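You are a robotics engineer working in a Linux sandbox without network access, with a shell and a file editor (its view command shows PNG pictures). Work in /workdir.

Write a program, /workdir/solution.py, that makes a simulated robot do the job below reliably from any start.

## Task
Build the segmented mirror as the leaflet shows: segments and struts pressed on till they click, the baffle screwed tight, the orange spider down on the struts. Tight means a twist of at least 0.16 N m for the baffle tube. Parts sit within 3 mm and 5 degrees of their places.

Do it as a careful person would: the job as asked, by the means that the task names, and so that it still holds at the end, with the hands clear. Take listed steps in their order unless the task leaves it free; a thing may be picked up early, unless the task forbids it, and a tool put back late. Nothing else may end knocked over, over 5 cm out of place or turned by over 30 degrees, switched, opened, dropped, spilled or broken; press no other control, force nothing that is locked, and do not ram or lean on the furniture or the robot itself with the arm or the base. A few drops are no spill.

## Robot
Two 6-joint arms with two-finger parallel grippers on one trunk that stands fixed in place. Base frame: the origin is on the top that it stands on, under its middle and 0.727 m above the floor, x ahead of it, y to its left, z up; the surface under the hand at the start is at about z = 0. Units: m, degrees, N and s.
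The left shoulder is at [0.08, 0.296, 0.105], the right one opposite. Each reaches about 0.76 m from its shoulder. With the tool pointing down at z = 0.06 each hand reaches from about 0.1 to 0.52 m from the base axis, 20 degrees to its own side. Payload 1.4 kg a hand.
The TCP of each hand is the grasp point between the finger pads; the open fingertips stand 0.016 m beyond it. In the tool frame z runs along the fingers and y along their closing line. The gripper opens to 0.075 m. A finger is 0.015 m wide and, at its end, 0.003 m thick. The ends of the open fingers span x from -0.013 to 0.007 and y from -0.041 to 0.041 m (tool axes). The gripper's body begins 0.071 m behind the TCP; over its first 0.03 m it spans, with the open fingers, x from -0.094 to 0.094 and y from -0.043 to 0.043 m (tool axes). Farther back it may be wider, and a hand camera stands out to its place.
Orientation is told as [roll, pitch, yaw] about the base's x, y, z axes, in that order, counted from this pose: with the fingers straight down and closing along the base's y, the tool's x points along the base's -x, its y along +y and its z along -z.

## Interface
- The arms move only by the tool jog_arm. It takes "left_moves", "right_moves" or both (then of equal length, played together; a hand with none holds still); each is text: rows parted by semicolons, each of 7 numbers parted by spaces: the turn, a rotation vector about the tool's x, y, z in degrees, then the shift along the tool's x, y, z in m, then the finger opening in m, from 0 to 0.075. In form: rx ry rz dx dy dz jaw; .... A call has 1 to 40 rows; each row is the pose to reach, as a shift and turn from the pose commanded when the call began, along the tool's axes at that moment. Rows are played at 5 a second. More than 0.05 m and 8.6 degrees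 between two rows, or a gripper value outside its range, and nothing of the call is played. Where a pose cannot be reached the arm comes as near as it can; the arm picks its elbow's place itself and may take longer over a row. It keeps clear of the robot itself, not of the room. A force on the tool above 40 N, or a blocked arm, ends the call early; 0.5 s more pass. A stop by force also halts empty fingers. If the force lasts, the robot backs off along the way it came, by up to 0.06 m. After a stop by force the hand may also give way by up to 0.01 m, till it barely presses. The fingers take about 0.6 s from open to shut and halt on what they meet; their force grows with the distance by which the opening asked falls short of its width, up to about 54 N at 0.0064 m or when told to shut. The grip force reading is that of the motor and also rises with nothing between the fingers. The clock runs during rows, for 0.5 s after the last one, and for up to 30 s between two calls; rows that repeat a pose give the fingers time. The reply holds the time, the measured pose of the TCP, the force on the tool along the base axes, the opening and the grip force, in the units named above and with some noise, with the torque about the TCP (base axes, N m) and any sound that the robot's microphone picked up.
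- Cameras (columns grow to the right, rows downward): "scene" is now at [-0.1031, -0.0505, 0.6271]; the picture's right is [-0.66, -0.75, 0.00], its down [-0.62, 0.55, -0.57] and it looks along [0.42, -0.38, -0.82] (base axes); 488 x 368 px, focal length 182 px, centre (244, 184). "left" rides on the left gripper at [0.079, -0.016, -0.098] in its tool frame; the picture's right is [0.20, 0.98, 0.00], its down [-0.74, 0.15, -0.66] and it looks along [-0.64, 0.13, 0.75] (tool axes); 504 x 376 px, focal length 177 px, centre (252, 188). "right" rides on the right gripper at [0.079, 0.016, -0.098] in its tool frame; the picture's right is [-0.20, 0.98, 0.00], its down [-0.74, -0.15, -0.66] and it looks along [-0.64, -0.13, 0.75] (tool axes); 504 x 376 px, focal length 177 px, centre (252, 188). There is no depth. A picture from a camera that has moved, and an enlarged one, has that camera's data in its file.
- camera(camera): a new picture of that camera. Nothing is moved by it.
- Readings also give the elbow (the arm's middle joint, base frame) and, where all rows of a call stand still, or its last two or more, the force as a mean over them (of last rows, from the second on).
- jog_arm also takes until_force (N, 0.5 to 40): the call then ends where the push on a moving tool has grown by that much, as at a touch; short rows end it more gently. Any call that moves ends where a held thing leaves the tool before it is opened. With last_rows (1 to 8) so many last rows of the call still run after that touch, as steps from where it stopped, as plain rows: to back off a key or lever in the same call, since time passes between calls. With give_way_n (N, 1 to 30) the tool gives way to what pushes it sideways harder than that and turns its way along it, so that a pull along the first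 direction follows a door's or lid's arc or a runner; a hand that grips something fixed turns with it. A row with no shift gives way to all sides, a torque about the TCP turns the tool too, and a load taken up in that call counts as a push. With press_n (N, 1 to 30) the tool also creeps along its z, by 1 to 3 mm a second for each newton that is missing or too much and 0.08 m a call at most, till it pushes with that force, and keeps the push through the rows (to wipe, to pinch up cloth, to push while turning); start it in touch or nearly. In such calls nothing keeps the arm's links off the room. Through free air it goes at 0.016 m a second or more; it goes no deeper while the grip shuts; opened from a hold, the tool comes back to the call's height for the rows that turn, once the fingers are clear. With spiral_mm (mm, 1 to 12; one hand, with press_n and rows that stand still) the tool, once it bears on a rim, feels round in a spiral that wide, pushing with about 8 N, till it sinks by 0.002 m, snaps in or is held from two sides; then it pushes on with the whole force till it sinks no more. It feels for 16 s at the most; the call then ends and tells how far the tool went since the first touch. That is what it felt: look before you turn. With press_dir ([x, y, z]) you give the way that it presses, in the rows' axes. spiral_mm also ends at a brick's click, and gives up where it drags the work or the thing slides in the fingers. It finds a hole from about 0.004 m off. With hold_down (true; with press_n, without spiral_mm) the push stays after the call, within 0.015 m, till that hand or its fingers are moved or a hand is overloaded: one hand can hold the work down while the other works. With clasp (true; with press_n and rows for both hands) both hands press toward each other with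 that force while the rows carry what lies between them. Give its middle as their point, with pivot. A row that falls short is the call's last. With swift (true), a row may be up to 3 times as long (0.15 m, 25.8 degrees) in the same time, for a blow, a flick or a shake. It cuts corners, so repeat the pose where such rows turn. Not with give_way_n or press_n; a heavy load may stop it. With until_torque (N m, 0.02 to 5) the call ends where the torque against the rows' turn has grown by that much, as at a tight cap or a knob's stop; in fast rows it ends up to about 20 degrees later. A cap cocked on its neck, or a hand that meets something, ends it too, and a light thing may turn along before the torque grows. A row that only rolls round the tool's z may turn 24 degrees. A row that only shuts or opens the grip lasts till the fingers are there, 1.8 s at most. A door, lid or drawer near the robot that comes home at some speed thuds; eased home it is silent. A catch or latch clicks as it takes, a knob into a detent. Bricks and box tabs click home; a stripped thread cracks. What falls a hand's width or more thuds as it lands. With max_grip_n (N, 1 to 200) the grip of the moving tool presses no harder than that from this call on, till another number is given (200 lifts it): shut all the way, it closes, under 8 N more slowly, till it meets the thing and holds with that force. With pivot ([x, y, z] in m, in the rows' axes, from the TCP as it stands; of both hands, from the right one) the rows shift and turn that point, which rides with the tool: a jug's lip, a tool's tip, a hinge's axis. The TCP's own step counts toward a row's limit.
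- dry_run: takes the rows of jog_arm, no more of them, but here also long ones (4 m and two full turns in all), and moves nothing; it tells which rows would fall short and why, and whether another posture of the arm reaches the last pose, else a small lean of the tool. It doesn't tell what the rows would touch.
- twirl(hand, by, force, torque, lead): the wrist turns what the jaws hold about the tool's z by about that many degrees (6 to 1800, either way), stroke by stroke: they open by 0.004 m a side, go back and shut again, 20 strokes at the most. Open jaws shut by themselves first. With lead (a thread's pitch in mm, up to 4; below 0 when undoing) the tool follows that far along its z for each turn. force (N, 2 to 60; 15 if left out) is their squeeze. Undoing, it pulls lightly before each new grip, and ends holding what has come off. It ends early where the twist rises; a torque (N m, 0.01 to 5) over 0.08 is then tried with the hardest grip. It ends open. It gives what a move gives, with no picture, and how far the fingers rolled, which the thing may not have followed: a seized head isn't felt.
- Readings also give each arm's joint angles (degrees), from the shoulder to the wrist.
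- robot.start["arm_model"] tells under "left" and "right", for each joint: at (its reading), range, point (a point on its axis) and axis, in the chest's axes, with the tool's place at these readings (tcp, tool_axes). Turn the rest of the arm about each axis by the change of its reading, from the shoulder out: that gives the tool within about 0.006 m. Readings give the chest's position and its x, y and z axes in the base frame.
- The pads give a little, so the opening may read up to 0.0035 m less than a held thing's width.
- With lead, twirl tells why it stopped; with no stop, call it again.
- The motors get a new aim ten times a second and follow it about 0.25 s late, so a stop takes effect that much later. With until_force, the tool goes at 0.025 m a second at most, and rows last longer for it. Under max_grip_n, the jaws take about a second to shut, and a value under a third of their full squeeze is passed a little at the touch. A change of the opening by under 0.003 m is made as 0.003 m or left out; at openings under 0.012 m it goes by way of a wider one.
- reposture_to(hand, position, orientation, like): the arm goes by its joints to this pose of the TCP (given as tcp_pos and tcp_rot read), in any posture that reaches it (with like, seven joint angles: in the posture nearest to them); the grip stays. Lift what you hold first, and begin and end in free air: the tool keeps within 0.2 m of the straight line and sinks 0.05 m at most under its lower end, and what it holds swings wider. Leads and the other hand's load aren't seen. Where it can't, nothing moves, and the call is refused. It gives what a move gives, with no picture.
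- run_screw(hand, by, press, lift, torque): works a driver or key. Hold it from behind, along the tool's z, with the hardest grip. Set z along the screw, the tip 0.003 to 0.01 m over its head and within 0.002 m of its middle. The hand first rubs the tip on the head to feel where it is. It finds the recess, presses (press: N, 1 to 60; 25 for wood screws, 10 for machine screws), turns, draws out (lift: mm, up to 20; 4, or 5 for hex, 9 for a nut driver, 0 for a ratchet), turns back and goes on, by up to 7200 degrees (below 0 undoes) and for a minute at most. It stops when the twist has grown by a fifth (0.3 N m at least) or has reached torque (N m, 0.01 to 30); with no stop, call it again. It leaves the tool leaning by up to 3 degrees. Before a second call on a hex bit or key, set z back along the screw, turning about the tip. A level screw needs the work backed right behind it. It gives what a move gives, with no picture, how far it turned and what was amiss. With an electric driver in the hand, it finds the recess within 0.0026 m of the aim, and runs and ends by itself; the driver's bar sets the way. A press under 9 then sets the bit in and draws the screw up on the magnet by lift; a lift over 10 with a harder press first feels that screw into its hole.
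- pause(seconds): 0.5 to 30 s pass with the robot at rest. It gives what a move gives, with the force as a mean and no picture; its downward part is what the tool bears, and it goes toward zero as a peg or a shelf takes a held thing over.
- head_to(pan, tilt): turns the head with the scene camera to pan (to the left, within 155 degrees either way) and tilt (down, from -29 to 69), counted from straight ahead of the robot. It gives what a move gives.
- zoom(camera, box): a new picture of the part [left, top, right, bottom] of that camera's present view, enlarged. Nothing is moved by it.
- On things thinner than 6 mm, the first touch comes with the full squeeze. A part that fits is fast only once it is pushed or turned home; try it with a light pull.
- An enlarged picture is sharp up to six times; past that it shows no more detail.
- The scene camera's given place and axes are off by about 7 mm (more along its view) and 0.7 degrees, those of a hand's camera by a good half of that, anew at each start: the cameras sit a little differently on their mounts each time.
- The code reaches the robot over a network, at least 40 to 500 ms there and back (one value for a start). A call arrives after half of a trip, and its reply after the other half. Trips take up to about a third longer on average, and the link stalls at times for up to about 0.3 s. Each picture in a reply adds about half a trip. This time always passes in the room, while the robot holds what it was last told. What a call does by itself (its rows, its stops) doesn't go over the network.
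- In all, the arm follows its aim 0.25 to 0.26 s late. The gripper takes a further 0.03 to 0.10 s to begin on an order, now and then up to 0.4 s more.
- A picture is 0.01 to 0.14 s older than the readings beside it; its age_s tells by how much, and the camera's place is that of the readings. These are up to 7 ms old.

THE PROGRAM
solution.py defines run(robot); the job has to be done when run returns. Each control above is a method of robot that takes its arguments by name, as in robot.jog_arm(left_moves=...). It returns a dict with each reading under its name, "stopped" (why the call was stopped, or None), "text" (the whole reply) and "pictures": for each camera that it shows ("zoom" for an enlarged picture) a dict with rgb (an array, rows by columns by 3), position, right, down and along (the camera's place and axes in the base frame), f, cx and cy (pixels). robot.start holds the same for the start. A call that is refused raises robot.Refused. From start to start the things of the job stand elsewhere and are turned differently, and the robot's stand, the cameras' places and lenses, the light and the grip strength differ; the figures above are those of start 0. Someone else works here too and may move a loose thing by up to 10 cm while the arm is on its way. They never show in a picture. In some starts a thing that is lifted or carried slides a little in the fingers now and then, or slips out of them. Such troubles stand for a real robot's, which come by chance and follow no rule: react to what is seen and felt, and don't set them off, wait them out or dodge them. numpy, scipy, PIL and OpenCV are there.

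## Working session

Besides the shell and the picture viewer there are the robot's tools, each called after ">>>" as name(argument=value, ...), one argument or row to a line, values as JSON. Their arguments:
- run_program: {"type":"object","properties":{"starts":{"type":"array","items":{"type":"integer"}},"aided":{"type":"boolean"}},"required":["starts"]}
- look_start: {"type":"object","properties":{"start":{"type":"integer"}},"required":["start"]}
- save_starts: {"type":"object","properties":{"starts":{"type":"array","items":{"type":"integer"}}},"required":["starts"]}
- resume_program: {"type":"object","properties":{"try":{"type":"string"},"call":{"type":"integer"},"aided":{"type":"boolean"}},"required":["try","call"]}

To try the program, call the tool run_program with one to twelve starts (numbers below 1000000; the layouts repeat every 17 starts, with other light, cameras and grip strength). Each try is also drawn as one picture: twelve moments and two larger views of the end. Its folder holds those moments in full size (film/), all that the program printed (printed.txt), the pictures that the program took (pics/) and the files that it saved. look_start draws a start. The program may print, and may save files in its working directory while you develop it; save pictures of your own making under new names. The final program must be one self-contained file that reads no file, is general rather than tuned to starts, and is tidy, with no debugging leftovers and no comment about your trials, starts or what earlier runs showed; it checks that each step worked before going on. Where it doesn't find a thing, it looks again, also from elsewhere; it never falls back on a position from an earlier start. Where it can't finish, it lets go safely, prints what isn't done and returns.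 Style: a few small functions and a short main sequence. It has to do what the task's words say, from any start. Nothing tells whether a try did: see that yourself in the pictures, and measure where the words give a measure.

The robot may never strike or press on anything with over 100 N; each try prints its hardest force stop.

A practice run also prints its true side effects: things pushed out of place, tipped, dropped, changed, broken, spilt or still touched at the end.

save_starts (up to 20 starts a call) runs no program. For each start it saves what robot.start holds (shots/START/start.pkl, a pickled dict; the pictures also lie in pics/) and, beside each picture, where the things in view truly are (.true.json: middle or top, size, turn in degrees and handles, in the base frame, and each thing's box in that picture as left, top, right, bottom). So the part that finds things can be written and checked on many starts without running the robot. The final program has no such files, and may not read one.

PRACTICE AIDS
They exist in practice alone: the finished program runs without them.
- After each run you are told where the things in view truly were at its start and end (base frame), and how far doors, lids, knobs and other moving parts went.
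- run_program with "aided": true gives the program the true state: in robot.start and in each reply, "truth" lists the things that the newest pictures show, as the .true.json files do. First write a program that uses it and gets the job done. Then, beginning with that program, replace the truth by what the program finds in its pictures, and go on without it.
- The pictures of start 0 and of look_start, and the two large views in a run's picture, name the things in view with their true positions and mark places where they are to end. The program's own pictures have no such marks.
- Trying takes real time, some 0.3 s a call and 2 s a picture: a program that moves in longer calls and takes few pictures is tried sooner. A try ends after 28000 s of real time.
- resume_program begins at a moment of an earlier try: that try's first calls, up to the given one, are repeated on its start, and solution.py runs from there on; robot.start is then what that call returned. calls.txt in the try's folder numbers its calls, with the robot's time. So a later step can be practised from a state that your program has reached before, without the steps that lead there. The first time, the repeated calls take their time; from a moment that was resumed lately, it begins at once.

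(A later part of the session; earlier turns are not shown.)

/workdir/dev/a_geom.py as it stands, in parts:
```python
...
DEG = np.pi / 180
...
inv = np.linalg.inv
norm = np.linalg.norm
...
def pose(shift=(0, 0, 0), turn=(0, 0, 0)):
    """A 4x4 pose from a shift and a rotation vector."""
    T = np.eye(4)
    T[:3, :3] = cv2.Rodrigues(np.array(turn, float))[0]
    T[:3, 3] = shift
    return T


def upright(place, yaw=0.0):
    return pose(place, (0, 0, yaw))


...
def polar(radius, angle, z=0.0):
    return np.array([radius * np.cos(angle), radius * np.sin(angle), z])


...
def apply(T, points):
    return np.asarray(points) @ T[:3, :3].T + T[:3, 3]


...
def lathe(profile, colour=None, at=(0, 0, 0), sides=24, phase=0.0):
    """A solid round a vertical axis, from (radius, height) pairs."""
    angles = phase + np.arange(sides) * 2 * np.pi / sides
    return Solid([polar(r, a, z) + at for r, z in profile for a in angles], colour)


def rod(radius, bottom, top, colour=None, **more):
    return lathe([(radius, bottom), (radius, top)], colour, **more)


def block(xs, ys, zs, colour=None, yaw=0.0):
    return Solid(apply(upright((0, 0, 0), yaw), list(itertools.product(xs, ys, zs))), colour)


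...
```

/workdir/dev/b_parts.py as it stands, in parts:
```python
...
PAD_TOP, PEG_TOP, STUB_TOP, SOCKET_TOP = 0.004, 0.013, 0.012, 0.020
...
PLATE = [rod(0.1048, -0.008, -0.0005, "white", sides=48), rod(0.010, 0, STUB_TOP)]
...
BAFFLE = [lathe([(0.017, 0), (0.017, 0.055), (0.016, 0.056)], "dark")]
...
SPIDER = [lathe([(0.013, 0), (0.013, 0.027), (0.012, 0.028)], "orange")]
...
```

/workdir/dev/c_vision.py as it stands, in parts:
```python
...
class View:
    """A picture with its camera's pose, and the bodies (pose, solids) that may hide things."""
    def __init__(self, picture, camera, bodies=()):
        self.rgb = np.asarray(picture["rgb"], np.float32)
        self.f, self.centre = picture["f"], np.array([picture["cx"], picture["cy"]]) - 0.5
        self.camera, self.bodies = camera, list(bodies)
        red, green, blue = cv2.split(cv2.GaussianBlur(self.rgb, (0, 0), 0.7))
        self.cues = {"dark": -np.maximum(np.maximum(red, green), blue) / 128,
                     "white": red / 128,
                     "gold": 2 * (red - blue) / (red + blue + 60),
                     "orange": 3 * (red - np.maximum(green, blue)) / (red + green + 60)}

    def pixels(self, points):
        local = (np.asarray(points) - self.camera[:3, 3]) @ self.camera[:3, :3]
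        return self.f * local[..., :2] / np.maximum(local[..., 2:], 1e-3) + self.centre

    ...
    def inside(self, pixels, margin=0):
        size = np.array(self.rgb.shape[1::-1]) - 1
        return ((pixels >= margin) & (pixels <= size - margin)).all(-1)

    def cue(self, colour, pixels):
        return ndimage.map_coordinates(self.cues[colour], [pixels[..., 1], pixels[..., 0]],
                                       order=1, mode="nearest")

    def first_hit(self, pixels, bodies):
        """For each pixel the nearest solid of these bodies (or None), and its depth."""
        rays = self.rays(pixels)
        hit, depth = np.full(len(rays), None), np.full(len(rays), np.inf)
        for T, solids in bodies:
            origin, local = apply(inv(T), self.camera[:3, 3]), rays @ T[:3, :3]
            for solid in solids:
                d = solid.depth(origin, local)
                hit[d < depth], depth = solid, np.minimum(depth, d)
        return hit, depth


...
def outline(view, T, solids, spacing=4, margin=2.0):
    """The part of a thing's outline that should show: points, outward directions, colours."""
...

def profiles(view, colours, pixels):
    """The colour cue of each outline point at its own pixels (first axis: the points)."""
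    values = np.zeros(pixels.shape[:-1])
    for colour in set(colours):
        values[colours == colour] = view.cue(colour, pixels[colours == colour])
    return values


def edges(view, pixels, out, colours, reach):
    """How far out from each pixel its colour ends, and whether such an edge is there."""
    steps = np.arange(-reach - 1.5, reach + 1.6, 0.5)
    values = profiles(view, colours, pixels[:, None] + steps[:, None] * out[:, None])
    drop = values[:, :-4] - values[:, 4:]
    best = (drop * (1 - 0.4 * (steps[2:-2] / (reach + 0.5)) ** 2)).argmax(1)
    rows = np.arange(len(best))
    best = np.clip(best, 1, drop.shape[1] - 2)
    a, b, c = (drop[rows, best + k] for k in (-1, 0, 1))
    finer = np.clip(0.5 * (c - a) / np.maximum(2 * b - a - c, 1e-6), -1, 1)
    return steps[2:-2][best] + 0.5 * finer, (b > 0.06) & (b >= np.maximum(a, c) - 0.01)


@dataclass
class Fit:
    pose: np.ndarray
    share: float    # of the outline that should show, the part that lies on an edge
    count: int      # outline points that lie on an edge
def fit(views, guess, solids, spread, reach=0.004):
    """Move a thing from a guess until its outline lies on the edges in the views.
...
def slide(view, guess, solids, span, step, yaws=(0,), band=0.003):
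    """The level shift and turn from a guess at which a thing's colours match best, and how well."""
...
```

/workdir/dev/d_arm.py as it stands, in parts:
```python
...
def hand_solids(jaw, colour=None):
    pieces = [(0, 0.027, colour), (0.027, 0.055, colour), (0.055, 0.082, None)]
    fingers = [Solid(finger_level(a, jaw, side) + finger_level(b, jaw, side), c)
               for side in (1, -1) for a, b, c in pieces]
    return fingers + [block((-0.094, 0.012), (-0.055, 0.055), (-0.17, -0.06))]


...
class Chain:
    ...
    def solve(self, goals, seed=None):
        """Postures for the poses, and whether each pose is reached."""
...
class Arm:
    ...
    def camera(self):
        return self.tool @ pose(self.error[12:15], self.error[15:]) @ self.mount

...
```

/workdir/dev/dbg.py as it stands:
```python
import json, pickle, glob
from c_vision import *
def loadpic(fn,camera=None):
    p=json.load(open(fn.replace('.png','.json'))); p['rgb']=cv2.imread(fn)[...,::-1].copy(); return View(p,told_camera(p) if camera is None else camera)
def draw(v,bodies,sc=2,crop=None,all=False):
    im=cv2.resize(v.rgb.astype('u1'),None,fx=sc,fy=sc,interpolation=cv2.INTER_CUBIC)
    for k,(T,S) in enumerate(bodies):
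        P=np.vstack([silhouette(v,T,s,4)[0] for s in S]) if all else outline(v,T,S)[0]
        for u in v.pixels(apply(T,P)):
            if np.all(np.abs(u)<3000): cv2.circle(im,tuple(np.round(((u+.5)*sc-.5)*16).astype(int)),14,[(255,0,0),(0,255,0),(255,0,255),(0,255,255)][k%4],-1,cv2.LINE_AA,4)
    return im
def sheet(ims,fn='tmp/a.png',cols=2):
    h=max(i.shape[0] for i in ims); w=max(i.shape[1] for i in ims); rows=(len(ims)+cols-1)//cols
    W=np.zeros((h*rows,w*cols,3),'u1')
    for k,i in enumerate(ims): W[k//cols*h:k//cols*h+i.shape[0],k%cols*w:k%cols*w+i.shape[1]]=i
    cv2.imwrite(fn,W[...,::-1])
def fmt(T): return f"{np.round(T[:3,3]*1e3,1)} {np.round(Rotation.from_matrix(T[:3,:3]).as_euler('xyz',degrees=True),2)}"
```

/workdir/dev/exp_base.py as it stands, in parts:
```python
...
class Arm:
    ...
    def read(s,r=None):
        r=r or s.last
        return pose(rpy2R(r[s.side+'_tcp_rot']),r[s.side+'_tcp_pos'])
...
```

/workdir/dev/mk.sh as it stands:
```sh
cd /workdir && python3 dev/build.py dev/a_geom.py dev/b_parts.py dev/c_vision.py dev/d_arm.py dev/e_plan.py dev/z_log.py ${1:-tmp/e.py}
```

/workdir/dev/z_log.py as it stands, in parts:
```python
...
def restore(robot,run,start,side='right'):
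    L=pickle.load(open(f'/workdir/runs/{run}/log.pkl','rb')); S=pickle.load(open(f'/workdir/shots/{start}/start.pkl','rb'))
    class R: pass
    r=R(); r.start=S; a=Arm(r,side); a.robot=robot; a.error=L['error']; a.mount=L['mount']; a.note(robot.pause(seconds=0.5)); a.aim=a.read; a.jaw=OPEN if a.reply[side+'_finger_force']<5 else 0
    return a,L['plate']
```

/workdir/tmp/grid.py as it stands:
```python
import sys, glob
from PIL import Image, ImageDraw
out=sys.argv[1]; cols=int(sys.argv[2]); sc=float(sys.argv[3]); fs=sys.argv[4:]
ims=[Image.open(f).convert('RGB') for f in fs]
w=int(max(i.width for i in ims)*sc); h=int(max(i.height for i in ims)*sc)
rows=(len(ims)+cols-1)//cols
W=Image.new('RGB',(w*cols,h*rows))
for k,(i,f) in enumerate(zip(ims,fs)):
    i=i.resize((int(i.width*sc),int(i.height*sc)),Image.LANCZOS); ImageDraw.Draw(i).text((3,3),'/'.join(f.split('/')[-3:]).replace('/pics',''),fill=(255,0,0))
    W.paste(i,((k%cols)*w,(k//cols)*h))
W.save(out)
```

View /workdir/tmp/a.png

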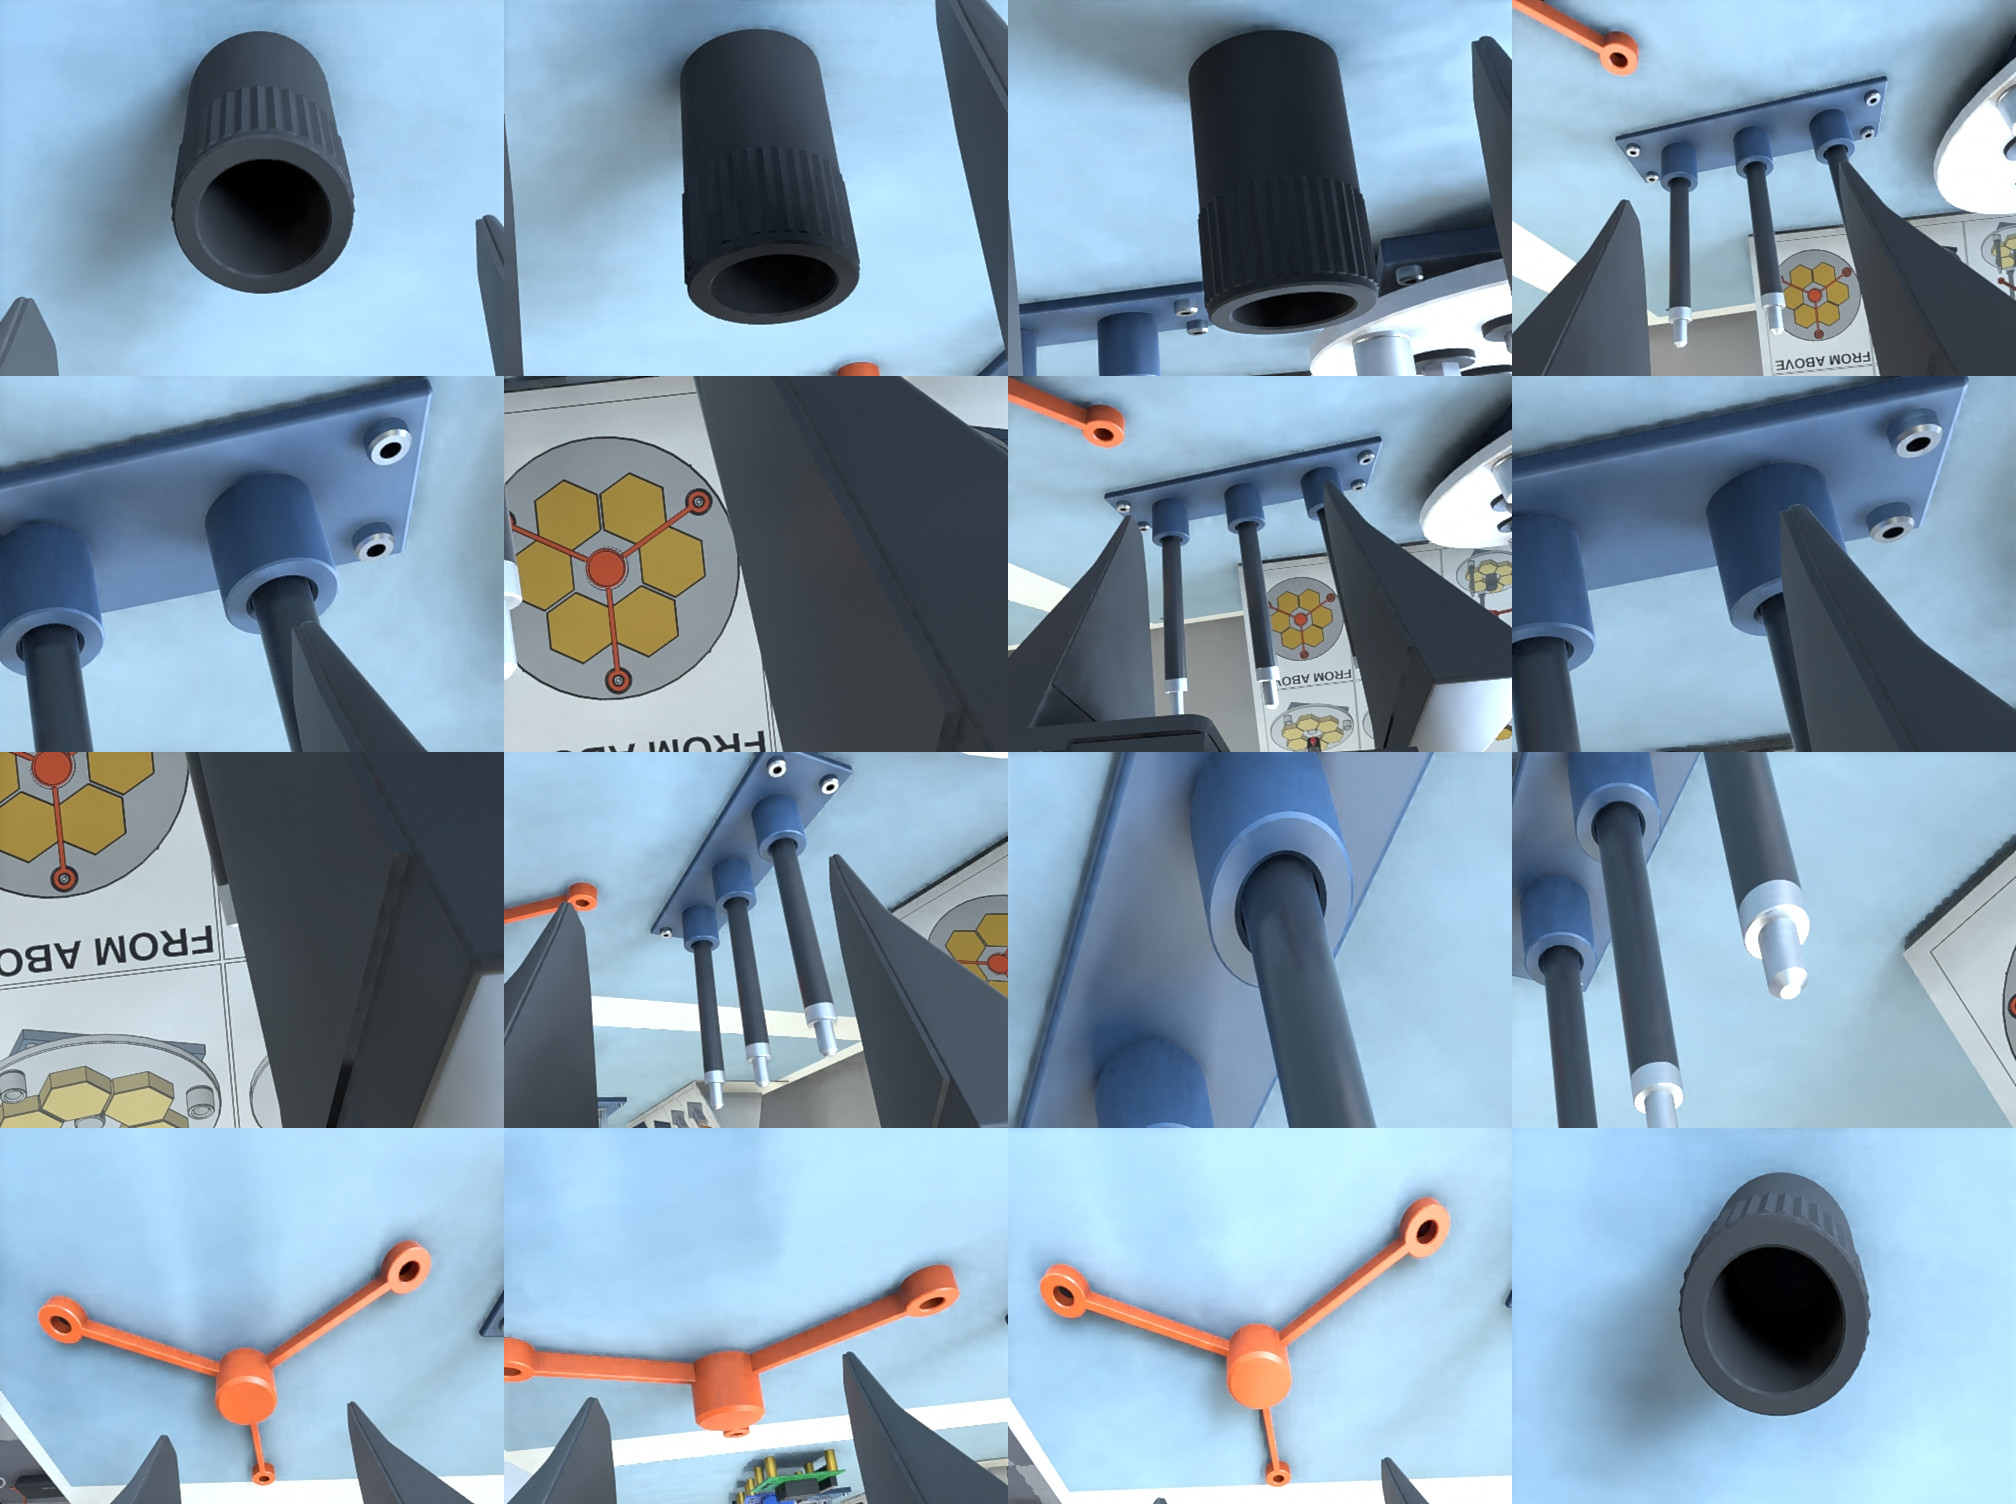

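```bash
cd /workdir && cat > dev/geo.py <<'E'
from dbg import *
from d_arm import *
def logviews(run,sel=None):
    L=pickle.load(open(f'/workdir/runs/{run}/log.pkl','rb')); V=[]
    for i,d in enumerate(L['views']):
        if sel is not None and i not in sel: continue
        v=View(dict(rgb=d['rgb'],f=d['f'],cx=d['centre'][0]+.5,cy=d['centre'][1]+.5),d['camera'],[(d['tool'],hand_solids(d['width']))]+list(d.get('bodies',[]))); v.tool=d['tool']; v.d=d; V.append(v)
    return V
def hulldist(flat,P):
    h=flat[cv2.convexHull(flat.astype('f4'),returnPoints=False)[:,0]]; s=np.roll(h,-1,0)-h; n=s[:,::-1]*(1,-1)/(norm(s,axis=1)[:,None]+1e-9); k=norm(s,axis=1)>1e-3
    return (P@n[k].T-(n[k]*h[k]).sum(1)).max(1)
def ba(V,T,build,par,cams=(0.001,0.3*DEG),body=(.01,.01,.01,.01,.01,.1),reaches=(6,4,2,2)):
    names=list(par); p0=np.array([par[n][0] for n in names],float); sp=np.array([par[n][1] for n in names],float); n=len(names)
    C0=[v.camera.copy() for v in V]; x=np.zeros(n+6+6*len(V)); body=np.array(body)
    def un(x):
        S=build(**dict(zip(names,(p0+sp*x[:n])*1e-3))); b=x[n:n+6]*body
        return S,T@pose(b[:3],b[3:]),[c@pose(y[:3]*cams[0],y[3:]*cams[1]) for c,y in zip(C0,x[n+6:].reshape(-1,6))]
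    for reach in reaches:
        S,B,C=un(x); obs=[]
        for i,v in enumerate(V):
            v.camera=C[i]; keep=v.bodies
            for j,s in enumerate(S):
                if not s.colour: continue
                v.bodies=keep+[(B,S[:j]+S[j+1:])]
                p,o,c=outline(v,B,[s],3); u=v.pixels(apply(B,p))
                if len(u):
                    g,f=edges(v,u,o,c,reach)
                    if f.any(): obs.append((i,j,(u+g[:,None]*o)[f]))
            v.bodies=keep
        def res(x):
            S,B,C=un(x)
            for v,c in zip(V,C): v.camera=c
            return np.concatenate([hulldist(V[i].pixels(apply(B,S[j].corners)),P) for i,j,P in obs])
        for it in range(3):
            r=res(x); J=np.array([(res(x+0.01*e)-r)/0.01 for e in np.eye(len(x))]).T
            w=1/(1+(r/(reach/3))**2)**2/0.8**2; A=J.T*w@J+np.eye(len(x)); x=x-np.linalg.solve(A,J.T*w@r+x)
    r=res(x); sd=np.sqrt(np.diag(inv(A)))
    print('n',len(r),'med',np.median(abs(r)).round(2),{k:f'{a:.2f}±{b:.2f}' for k,a,b in zip(names,p0+sp*x[:n],sp*sd[:n])})
    S,B,C=un(x); print(fmt(B),'cam moves',np.abs(x[n+6:]).reshape(-1,6).max(1).round(1))
    return S,B
E
cat > tmp/t.py <<'E'
import sys; sys.path.insert(0,'dev')
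from geo import *
V=logviews('009_start1'); plate=pickle.load(open('runs/009_start1/log.pkl','rb'))['plate']
def P(R,pr,ph,pb,RS,hr,hh,rim,af,sh,sz,th):
    S=[rod(rim,-th,0,'white',sides=48),rod(0.010,0,0.012)]
    for a in range(30,390,60): S+=[rod(pr,pb,ph,'dark',at=polar(R,a*DEG),sides=32),rod(0.008,0,PEG_TOP,at=polar(R,a*DEG),sides=6)]
    for a in (0,120,240): S+=[rod(0.010,0,hh-0.0002,at=polar(RS,a*DEG)),rod(hr,hh-0.0001,hh,'dark',at=polar(RS,a*DEG))]
    r=af/np.sqrt(3)
    return S+[lathe([(r,sz),(r,sz+sh-0.0008),(r-0.0009,sz+sh)],'gold',at=polar(R,90*DEG),sides=6)]
par=dict(R=(52,1),pr=(15,1),ph=(3.6,1),pb=(0,1),RS=(90,2),hr=(6.3,1),hh=(18.5,1),rim=(105,2),af=(50,.01),sh=(16,.01),sz=(3,2),th=(8,1))
for v in V[:7]:
    f=fit([v],plate,PLATE,[.003]*3+[.01]*3); v.camera=plate@inv(f.pose)@v.camera
S,B=ba(V[:7],plate,P,par,cams=(0.003,1*DEG))
sheet([draw(v,[(B,S)],1.5) for v in V[:6]],'tmp/a.png',3)
E
python3 tmp/t.py
```

```text
n 3839 med 0.17 {'R': '52.43±0.04', 'pr': '15.07±0.02', 'ph': '4.14±0.09', 'pb': '0.89±0.09', 'RS': '90.69±0.07', 'hr': '6.24±0.02', 'hh': '19.36±0.10', 'rim': '105.75±0.08', 'af': '50.00±0.01', 'sh': '16.00±0.01', 'sz': '4.34±0.10', 'th': '7.81±0.24'}
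[ 350.6 -179.8   27.7] [ 0.35 -0.3  45.91] cam moves [0.8 0.8 1.3 0.7 0.9 0.8 0.9]
```

```bash
cd /workdir && cat > tmp/t.py <<'E'
import sys; sys.path.insert(0,'dev')
from geo import *
V=logviews('009_start1'); plate=pickle.load(open('runs/009_start1/log.pkl','rb'))['plate']
def P(R,pr,ph,pb,RS,hr,hh,rim,af,sh,sz,th,rt,ch):
    S=[rod(rim,-th,rt,'white',sides=48),rod(0.010,0,0.012)]
    for a in range(30,390,60): S+=[rod(pr,pb,ph,'dark',at=polar(R,a*DEG),sides=32),rod(0.008,0,PEG_TOP,at=polar(R,a*DEG),sides=6)]
    for a in (0,120,240): S+=[rod(0.010,0,hh-0.0002,at=polar(RS,a*DEG)),rod(hr,hh-0.0001,hh,'dark',at=polar(RS,a*DEG))]
    r=af/np.sqrt(3)
    return S+[lathe([(r,sz),(r,sz+sh-ch),(r-ch*1.15,sz+sh)],'gold',at=polar(R,90*DEG),sides=6)]
par=dict(R=(52,.001),pr=(15,1),ph=(3,.001),pb=(0,1),RS=(90,2),hr=(6.3,1),hh=(18.5,1),rim=(105,2),af=(50,1),sh=(16,1),sz=(3,.001),th=(9,1),rt=(-1,.5),ch=(.8,.3))
for v in V[:7]:
    f=fit([v],plate,PLATE,[.003]*3+[.01]*3); v.camera=plate@inv(f.pose)@v.camera
S,B=ba(V[:7],plate,P,par,cams=(0.003,1*DEG))
ims=[draw(v,[(B,S)],1) for v in V[:4]]
# baffle
def Bf(r0,r1,z1,h,ch): return [lathe([(r0,0),(r0,z1)],'dark',sides=32),lathe([(r1,z1),(r1,h-ch),(r1-ch,h)],'dark',sides=32)]
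s,T=slide(V[7],upright((0.29,-0.4,0)),BAFFLE,0.02,0.002); T=fit(V[7:14],T,BAFFLE,[.01]*3+[.01]*3).pose
S,B=ba(V[7:14],T,Bf,dict(r0=(16,1),r1=(17,1),z1=(32,2),h=(56,1),ch=(1,.5)),reaches=(8,6,3,3))
ims+=[draw(V[i],[(B,S)],1) for i in (7,10,11,13)]
def Sp(hr,hh,ch,R,er,et,aw,at):
    S=[lathe([(hr,0),(hr,hh-ch),(hr-ch,hh)],'orange',sides=32)]
    for a in (0,120*DEG,240*DEG): S+=[block((0.008,R-0.006),(-aw/2,aw/2),(0,at),'orange',a),rod(er,0,et,'orange',at=polar(R,a))]
    return S
s,T=slide(V[28],upright((0.45,-0.545,0),84.5*DEG),SPIDER,0.02,0.002,np.arange(-6,7,2)*DEG); T=fit(V[26:],T,SPIDER,[.01]*3+[.03]*3).pose
S,B=ba(V[26:],T,Sp,dict(hr=(13,1),hh=(28,1),ch=(1,.5),R=(90,.01),er=(9,1),et=(8,1),aw=(4,1),at=(8,1)))
ims+=[draw(V[i],[(B,S)],1) for i in (26,27,28)]
sheet(ims,'tmp/a.png',4)
E
python3 tmp/t.py
```

```text
n 3828 med 0.17 {'R': '52.00±0.00', 'pr': '14.94±0.01', 'ph': '3.00±0.00', 'pb': '-0.26±0.07', 'RS': '89.95±0.04', 'hr': '6.19±0.02', 'hh': '18.07±0.07', 'rim': '104.88±0.05', 'af': '49.46±0.05', 'sh': '16.26±0.27', 'sz': '3.00±0.00', 'th': '8.85±0.19', 'rt': '-1.15±0.09', 'ch': '0.85±0.27'}
[ 349.8 -180.3   29.9] [ 0.32 -0.28 45.84] cam moves [0.7 0.8 1.1 0.6 0.8 0.7 0.9]
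n 1664 med 0.17 {'r0': '16.97±0.06', 'r1': '17.44±0.06', 'z1': '31.61±0.21', 'h': '55.53±0.20', 'ch': '1.00±0.09'}
[ 288.3 -396.6    0. ] [-0.66  0.53 -0.73] cam moves [0.4 0.8 1.  0.7 0.7 0.8 0.9]
n 1130 med 0.18 {'hr': '16.28±0.05', 'hh': '26.75±0.23', 'ch': '1.65±0.27', 'R': '90.00±0.01', 'er': '9.33±0.04', 'et': '8.46±0.09', 'aw': '4.37±0.07', 'at': '8.92±0.07'}
[ 4.593e+02 -5.477e+02 -1.000e-01] [ 0.87  0.6  84.19] cam moves [0.6 0.5 0.8]
```

```bash
cd /workdir && python3 - <<'E'
s=open('dev/c_vision.py').read()
old=s[s.index("def edges("):s.index("@dataclass")]
new='''def edges(view, pixels, out, colours, reach):
    """How far out from each pixel its colour ends, and whether such an edge is there."""
    steps = np.arange(-reach - 2.5, reach + 2.6, 0.5)
    across = pixels[:, None] + steps[:, None] * out[:, None]
    values, steps = profiles(view, colours, across), steps[2:-2]
    drop = values[:, :-4] - values[:, 4:]
    rows = np.arange(len(drop))[:, None]
    best = (drop * (1 - 0.4 * (steps / (reach + 0.5)) ** 2))[:, 3:-3].argmax(1)[:, None] + 3
    found = (drop[rows, best] > np.maximum(drop[rows, best + (-1, 1)] - 0.01, 0.06)).all(1)
    rgb = np.stack([sample(channel, across) for channel in view.channels], -1)
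    change = norm(rgb[:, :-4] - rgb[:, 4:], axis=2)
    best += change[rows, best + np.arange(-2, 3)].argmax(1)[:, None] - 2
    a, b, c = change[rows, best + (-1, 0, 1)].T
    return steps[best[:, 0]] + 0.5 * np.clip(0.5 * (c - a) / np.maximum(2 * b - a - c, 1e-6), -0.5, 0.5), found


'''
s=s.replace(old,new)
s=s.replace("red, green, blue = cv2.split(","red, green, blue = self.channels = cv2.split(")
old=s[s.index("    def cue(self"):s.index("    def first_hit")]
s=s.replace(old,"")
s=s.replace("view.cue(colour, pixels[colours == colour])","sample(view.cues[colour], pixels[colours == colour])")
s=s.replace("def profiles(",'''def sample(image, pixels):
    return ndimage.map_coordinates(image, [pixels[..., 1], pixels[..., 0]], order=1, mode="nearest")


def profiles(''')
open('dev/c_vision.py','w').write(s)
E
python3 tmp/t.py
```

```text
n 3803 med 0.16 {'R': '52.00±0.00', 'pr': '14.93±0.01', 'ph': '3.00±0.00', 'pb': '-0.30±0.07', 'RS': '89.95±0.04', 'hr': '6.20±0.02', 'hh': '18.00±0.07', 'rim': '104.86±0.05', 'af': '49.52±0.05', 'sh': '16.80±0.24', 'sz': '3.00±0.00', 'th': '8.88±0.19', 'rt': '-1.15±0.09', 'ch': '0.86±0.26'}
[ 350.9 -180.    29.9] [ 0.26 -0.42 45.74] cam moves [0.6 0.9 1.  0.6 0.6 0.6 0.9]
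n 1684 med 0.17 {'r0': '16.95±0.05', 'r1': '17.42±0.05', 'z1': '32.37±0.21', 'h': '55.52±0.18', 'ch': '1.02±0.09'}
[ 2.884e+02 -3.964e+02  1.000e-01] [-0.68  0.5  -2.65] cam moves [0.5 0.8 1.  0.6 0.8 0.8 1. ]
n 980 med 0.14 {'hr': '15.96±0.05', 'hh': '26.75±0.22', 'ch': '1.81±0.27', 'R': '90.00±0.01', 'er': '9.19±0.04', 'et': '8.21±0.10', 'aw': '3.75±0.07', 'at': '8.70±0.07'}
[ 4.590e+02 -5.479e+02  1.000e-01] [ 0.72  0.74 84.17] cam moves [0.5 0.3 0.7]
```

```bash
cd /workdir && cat > tmp/t.py <<'E'
import sys; sys.path.insert(0,'dev')
from geo import *
V=logviews('009_start1'); plate=pickle.load(open('runs/009_start1/log.pkl','rb'))['plate']
def P(af,ch,cb,sh,dx,dy):
    R,RS,hh=.052,.09,.018
    S=[rod(.10486,-.0089,-.0011,'white',sides=48),rod(0.010,0,0.012)]
    for a in range(30,390,60): S+=[rod(.01493,-.0003,.003,'dark',at=polar(R,a*DEG),sides=32),rod(0.008,0,PEG_TOP,at=polar(R,a*DEG),sides=6)]
    for a in (0,120,240): S+=[rod(0.010,0,hh-0.0002,at=polar(RS,a*DEG)),rod(.0062,hh-0.0001,hh,'dark',at=polar(RS,a*DEG))]
    r=af/np.sqrt(3); sz=.003
    return S+[lathe([(r-cb*1.15,sz),(r,sz+cb),(r,sz+sh-ch),(r-ch*1.15,sz+sh)],'gold',at=polar(R,90*DEG)+(dx,dy,0),sides=6)]
par=dict(af=(50,1),sh=(16,.001),ch=(.8,.5),cb=(.5,.5),dx=(0,.2),dy=(0,.2))
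for v in V[:7]:
    f=fit([v],plate,PLATE,[.003]*3+[.01]*3); v.camera=plate@inv(f.pose)@v.camera
S,B=ba(V[:7],plate,P,par,cams=(0.003,1*DEG))
def crop(v,B,S,c,r,sc):
    im=draw(v,[(B,S)],sc); u=((v.pixels(apply(B,c))+.5)*sc).astype(int); im=np.pad(im,((r,r),(r,r),(0,0))); return im[u[1]:u[1]+2*r,u[0]:u[0]+2*r]
ims=[crop(V[i],B,S,polar(.052,90*DEG,.011),250,4) for i in (0,2,3,4)]
def Rk(cr,chh,sp,sr,sz,L,W,t,pr,sh,top,ch):
    S=[block((-L/2,L/2),(-W/2,W/2),(0,t),'dark')]
    for x in (-sp,0,sp): S+=[rod(cr,t,chh,'blue',at=(x,0,0)),rod(sr,chh,sz,'dark',at=(x,0,0)),rod(sr,sz,sh,'white',at=(x,0,0)),lathe([(pr,sh),(pr,top-ch),(pr-ch,top)],'white',at=(x,0,0))]
    return S
for v in V: v.cues['blue']=-v.cues['white']*1.0
par=dict(cr=(11,1),chh=(29,3),sp=(50,1),sr=(6,.5),sz=(113,3),L=(170,10),W=(45,5),t=(5,.5),pr=(3.5,.5),sh=(120,3),top=(133,1),ch=(1.5,.5))
S=Rk(**{k:a*1e-3 for k,(a,b) in par.items()})
s,T=slide(V[20],upright((0.49,-0.37,0),-45*DEG),S,0.02,0.002,np.arange(-4,5,2)*DEG); W=[V[i] for i in (14,15,17,18,20,21,22,23,24,25)]
T=fit(W,T,S,[.01]*3+[.01]*3).pose
S,B=ba(W,T,Rk,par,reaches=(10,8,5,3,3))
ims+=[draw(V[i],[(B,S)],1) for i in (14,15,17,20,22,23,24,25)]
sheet(ims,'tmp/a.png',4)
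E
python3 tmp/t.py
```

```text
n 3802 med 0.16 {'af': '49.72±0.06', 'sh': '16.00±0.00', 'ch': '0.12±0.09', 'cb': '0.38±0.09', 'dx': '-0.07±0.04', 'dy': '-0.03±0.03'}
[ 350.1 -180.7   29.5] [ 0.35 -0.28 45.74] cam moves [0.6 0.6 0.9 0.5 0.6 0.7 0.7]
n 3945 med 0.26 {'cr': '11.85±0.02', 'chh': '28.62±0.09', 'sp': '49.94±0.09', 'sr': '5.87±0.01', 'sz': '113.26±0.22', 'L': '167.86±0.33', 'W': '46.96±0.12', 't': '4.76±0.09', 'pr': '2.92±0.03', 'sh': '119.40±0.23', 'top': '133.80±0.26', 'ch': '3.22±0.10'}
[ 486.  -364.4   -1. ] [-8.100e-01  4.000e-02 -4.461e+01] cam moves [1.6 3.5 1.3 2.5 0.8 0.4 0.3 0.9 1.2 0.6]
```

View /workdir/tmp/a.png

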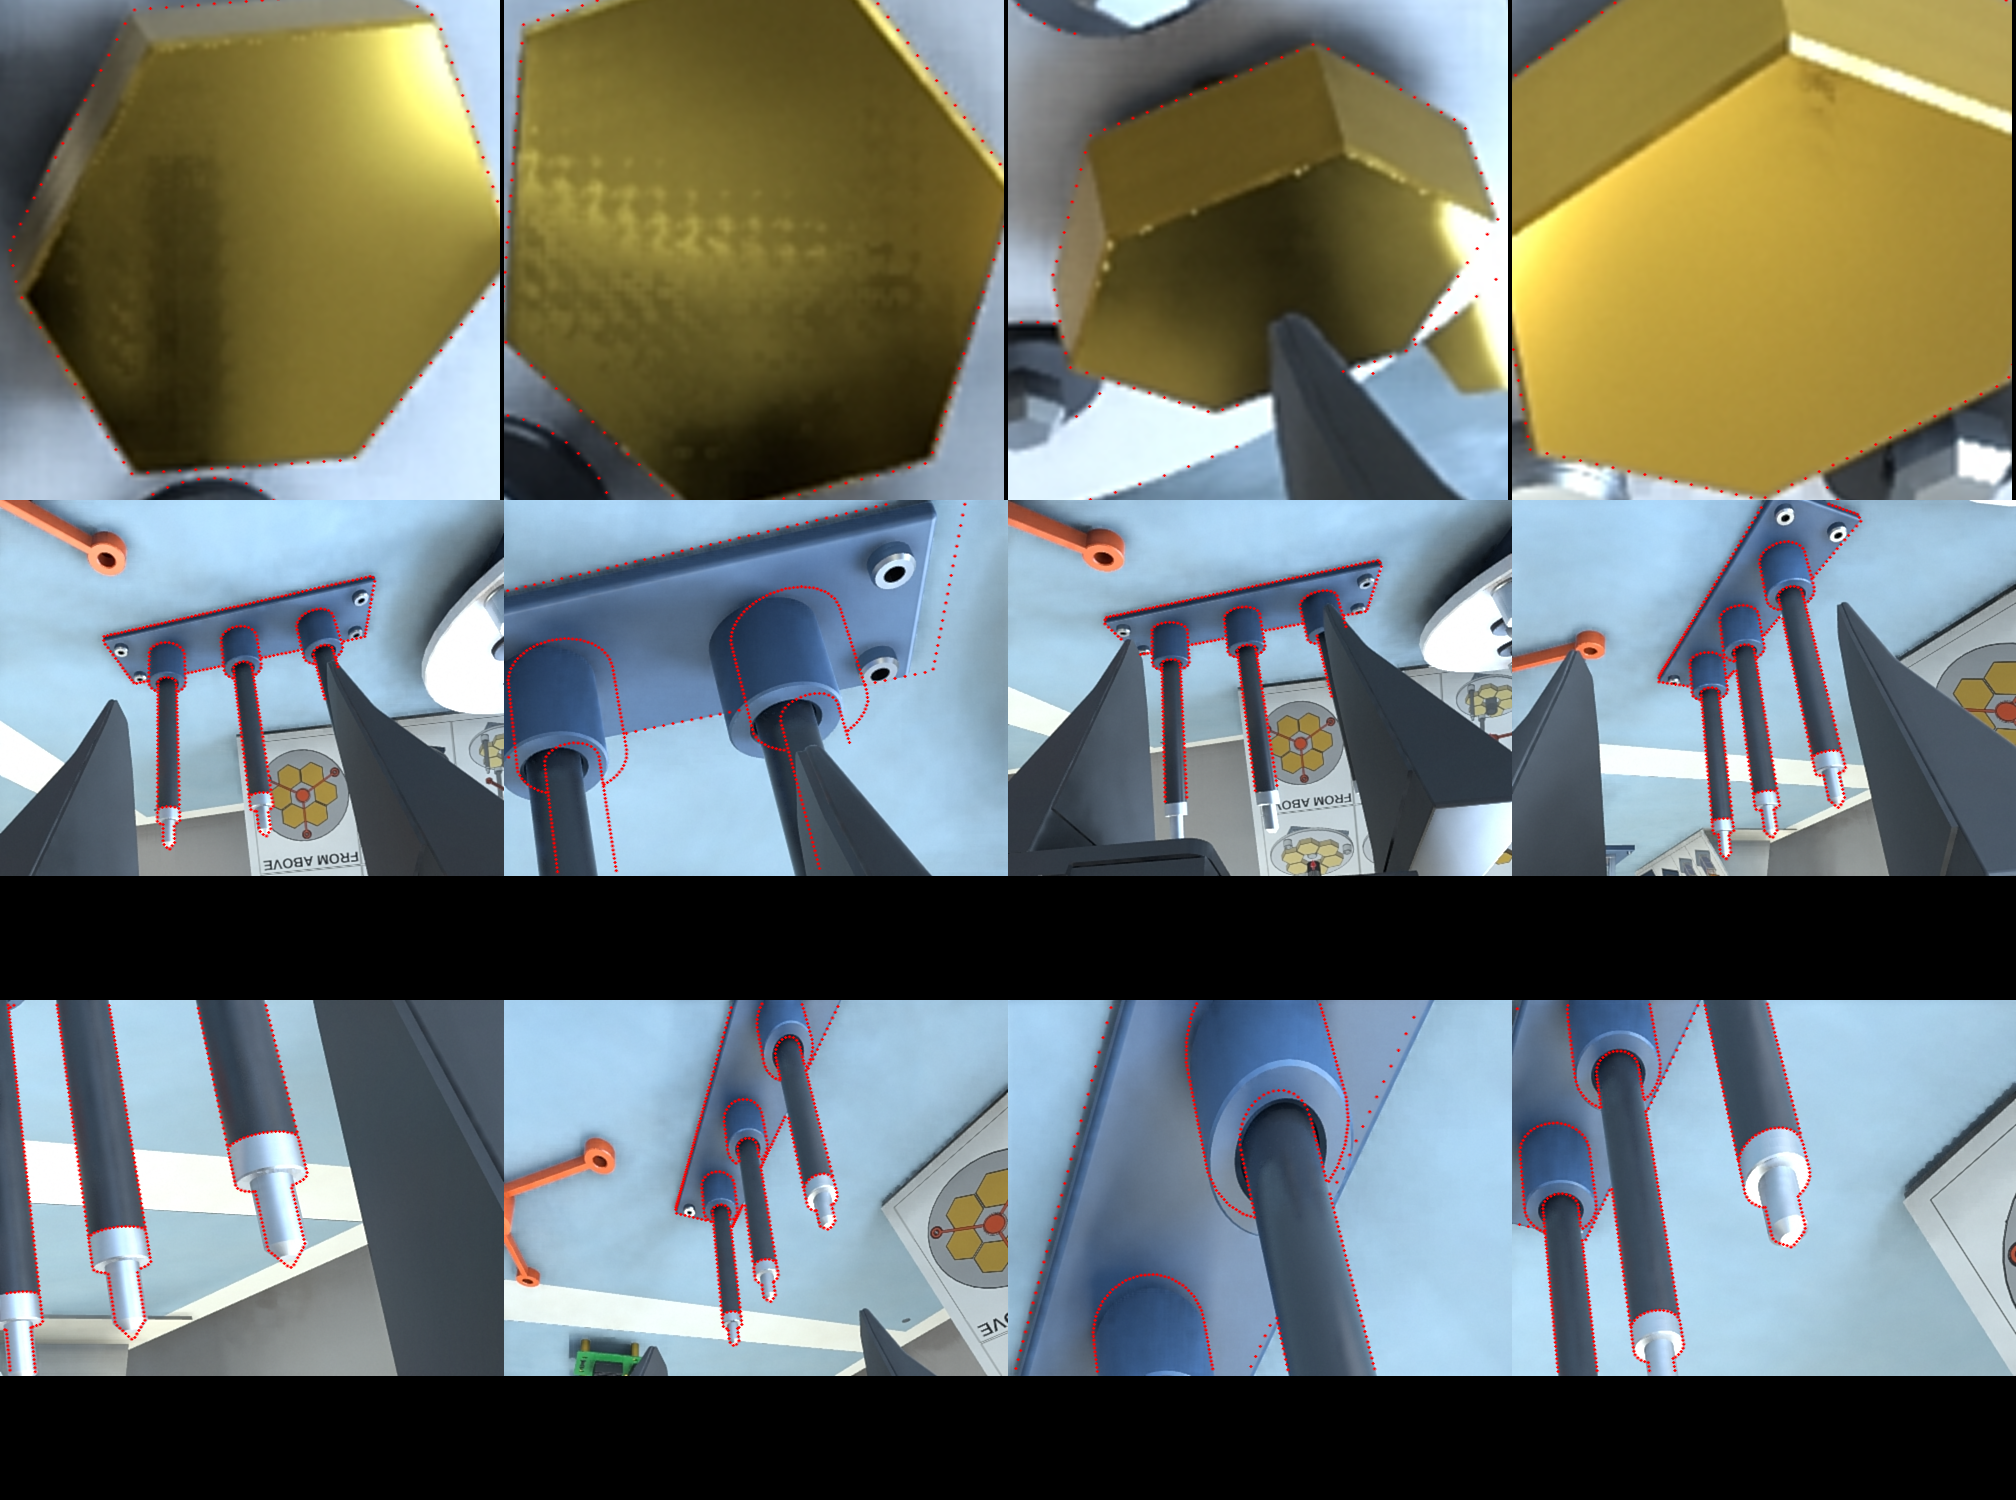

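```bash
cd /workdir && python3 tmp/grid.py tmp/a.png 3 1.3 runs/005_start1/pics/0{06,07,11,12,14}_zoom.png runs/005_start1/pics/010_scene.png
```

```text
(no output)
```

View /workdir/tmp/a.png

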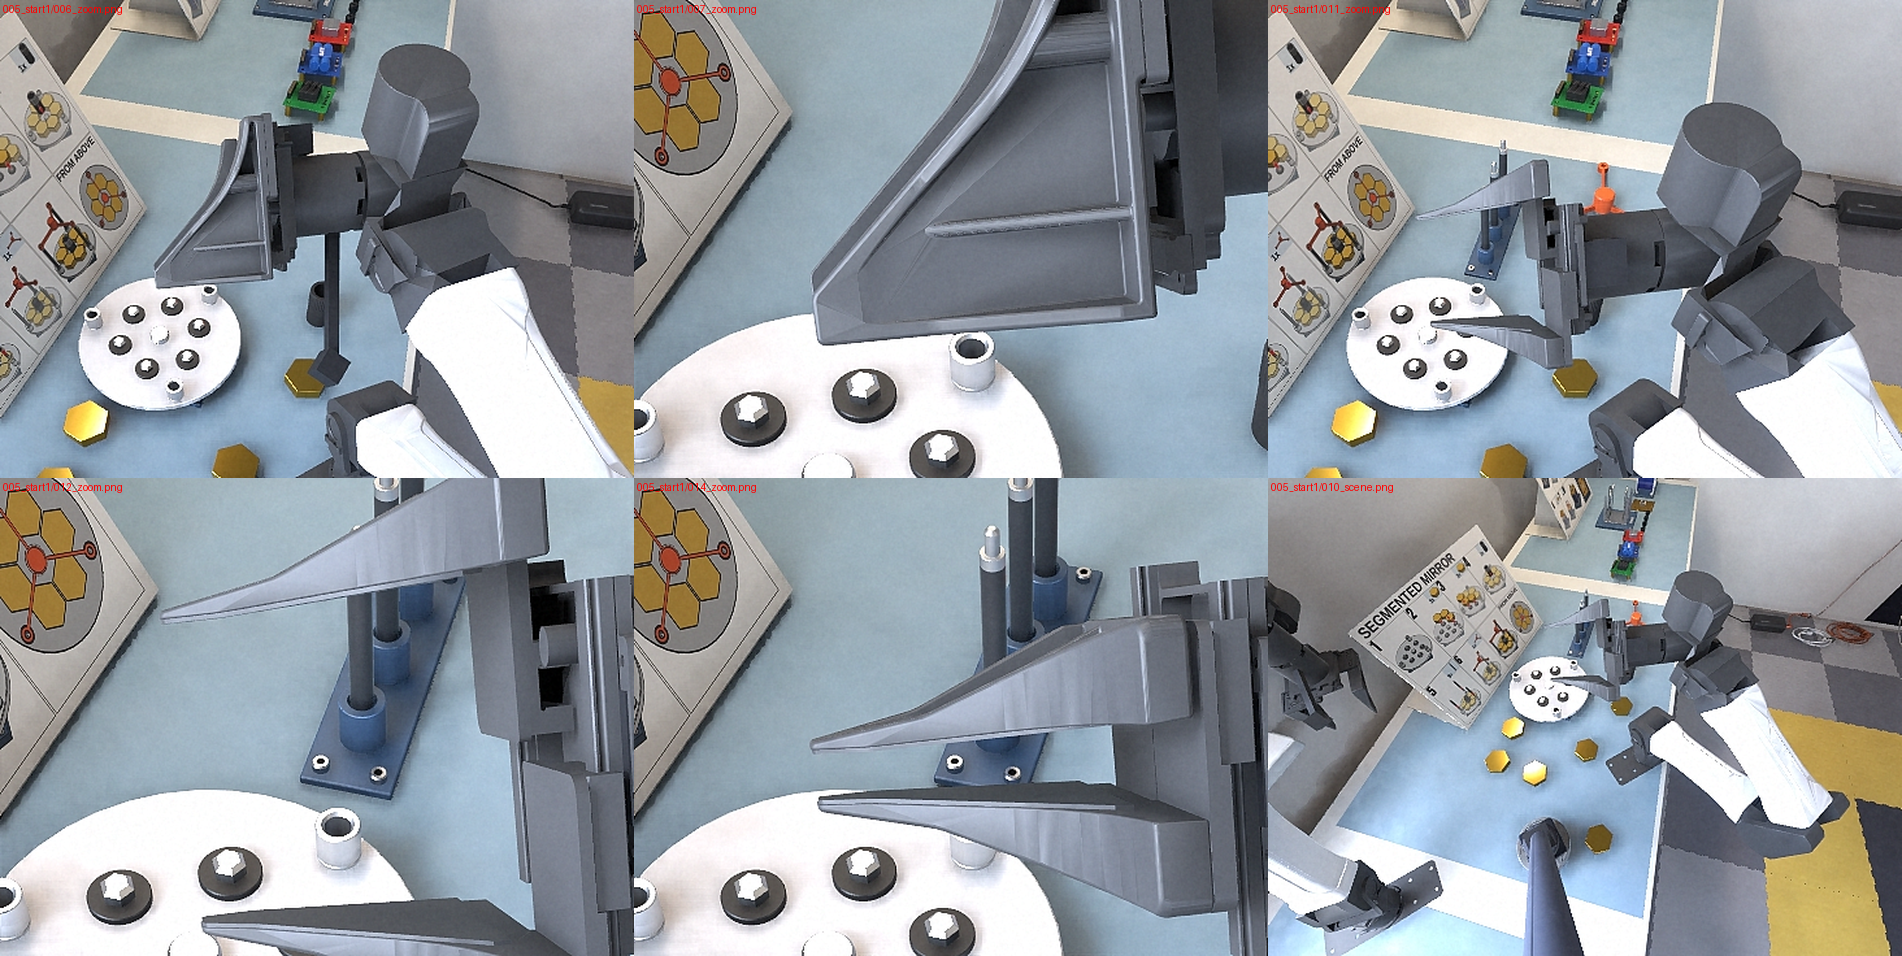

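```bash
cd /workdir && ls runs/00[23]_start1/pics/*.png; python3 tmp/grid.py tmp/a.png 6 0.55 runs/00[23]_start1/pics/*zoom.png
```

```text
runs/002_start1/pics/000_left.png
runs/002_start1/pics/000_right.png
runs/002_start1/pics/000_scene.png
runs/002_start1/pics/001_zoom.png
runs/002_start1/pics/002_zoom.png
runs/002_start1/pics/003_zoom.png
runs/002_start1/pics/004_zoom.png
runs/002_start1/pics/005_zoom.png
runs/002_start1/pics/006_zoom.png
runs/002_start1/pics/007_zoom.png
runs/002_start1/pics/008_zoom.png
runs/003_start1/pics/000_left.png
runs/003_start1/pics/000_right.png
runs/003_start1/pics/000_scene.png
runs/003_start1/pics/004_right.png
runs/003_start1/pics/007_right.png
runs/003_start1/pics/009_right.png
runs/003_start1/pics/011_right.png
runs/003_start1/pics/014_right.png
runs/003_start1/pics/015_zoom.png
runs/003_start1/pics/017_right.png
runs/003_start1/pics/020_right.png
runs/003_start1/pics/022_right.png
runs/003_start1/pics/023_zoom.png
runs/003_start1/pics/026_right.png
runs/003_start1/pics/028_right.png
runs/003_start1/pics/030_right.png
runs/003_start1/pics/031_zoom.png
runs/003_start1/pics/034_right.png
runs/003_start1/pics/036_right.png
runs/003_start1/pics/073_right.png
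runs/003_start1/pics/074_zoom.png
runs/003_start1/pics/075_zoom.png
runs/003_start1/pics/077_right.png
runs/003_start1/pics/080_right.png
runs/003_start1/pics/082_right.png
runs/003_start1/pics/085_right.png
```

View /workdir/tmp/a.png

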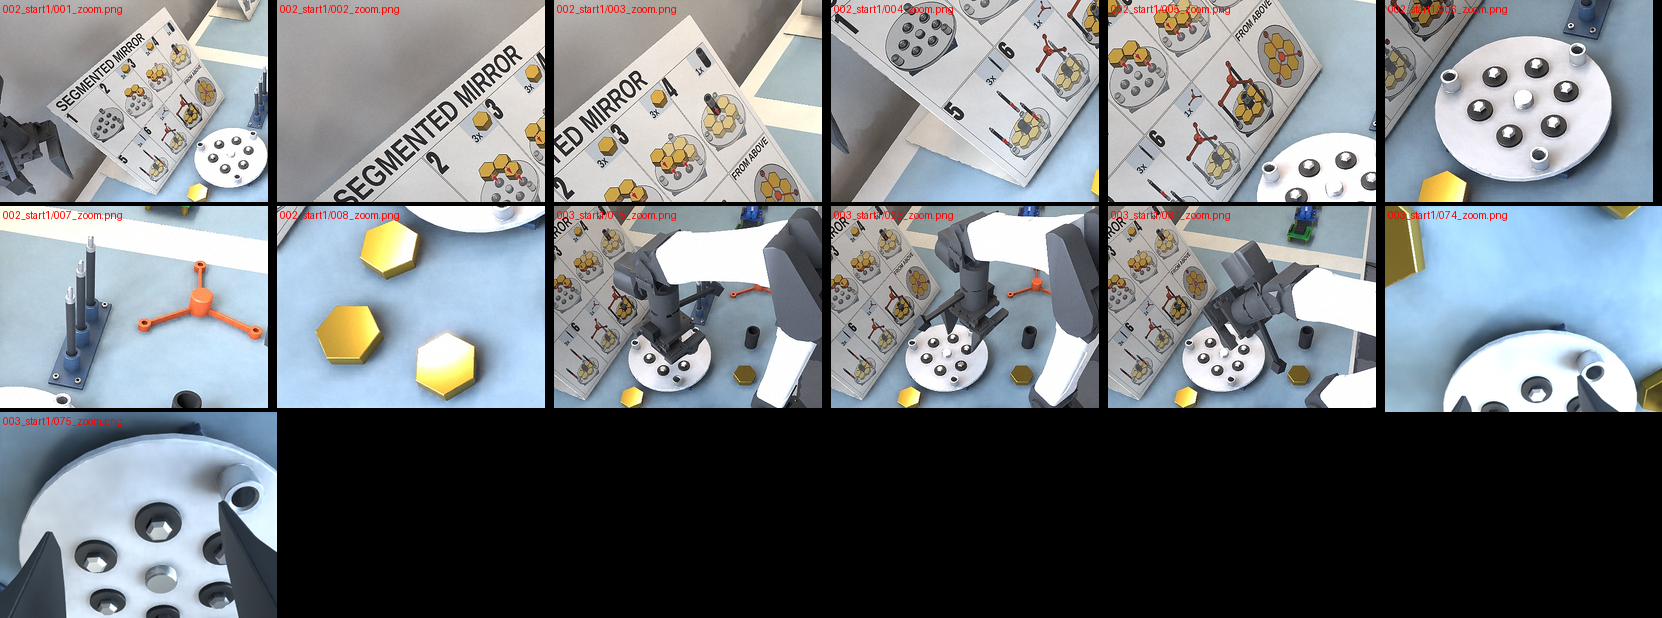

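```bash
cd /workdir && cat > tmp/t.py <<'E'
import sys; sys.path.insert(0,'dev')
from dbg import *
T=upright((0.542,-0.062,0),-53*DEG)
# rectify the face
u,w=np.meshgrid(np.arange(-0.23,0.23,0.0003),np.arange(0.32,-0.02,-0.0003))
P=apply(T,np.stack([u,-0.0965+w*np.sin(27*DEG),w*np.cos(27*DEG)],-1))
out=np.zeros(u.shape+(3,),'u1')
for k in (1,2,3,4,5):
    v=loadpic(f'runs/002_start1/pics/00{k}_zoom.png'); px=v.pixels(P).astype('f4'); m=v.inside(px)
    im=cv2.remap(v.rgb.astype('u1'),px[...,0],px[...,1],cv2.INTER_CUBIC); out[m]=im[m]
cv2.imwrite('tmp/a.png',out[...,::-1])
E
python3 tmp/t.py
```

```text
(no output)
```

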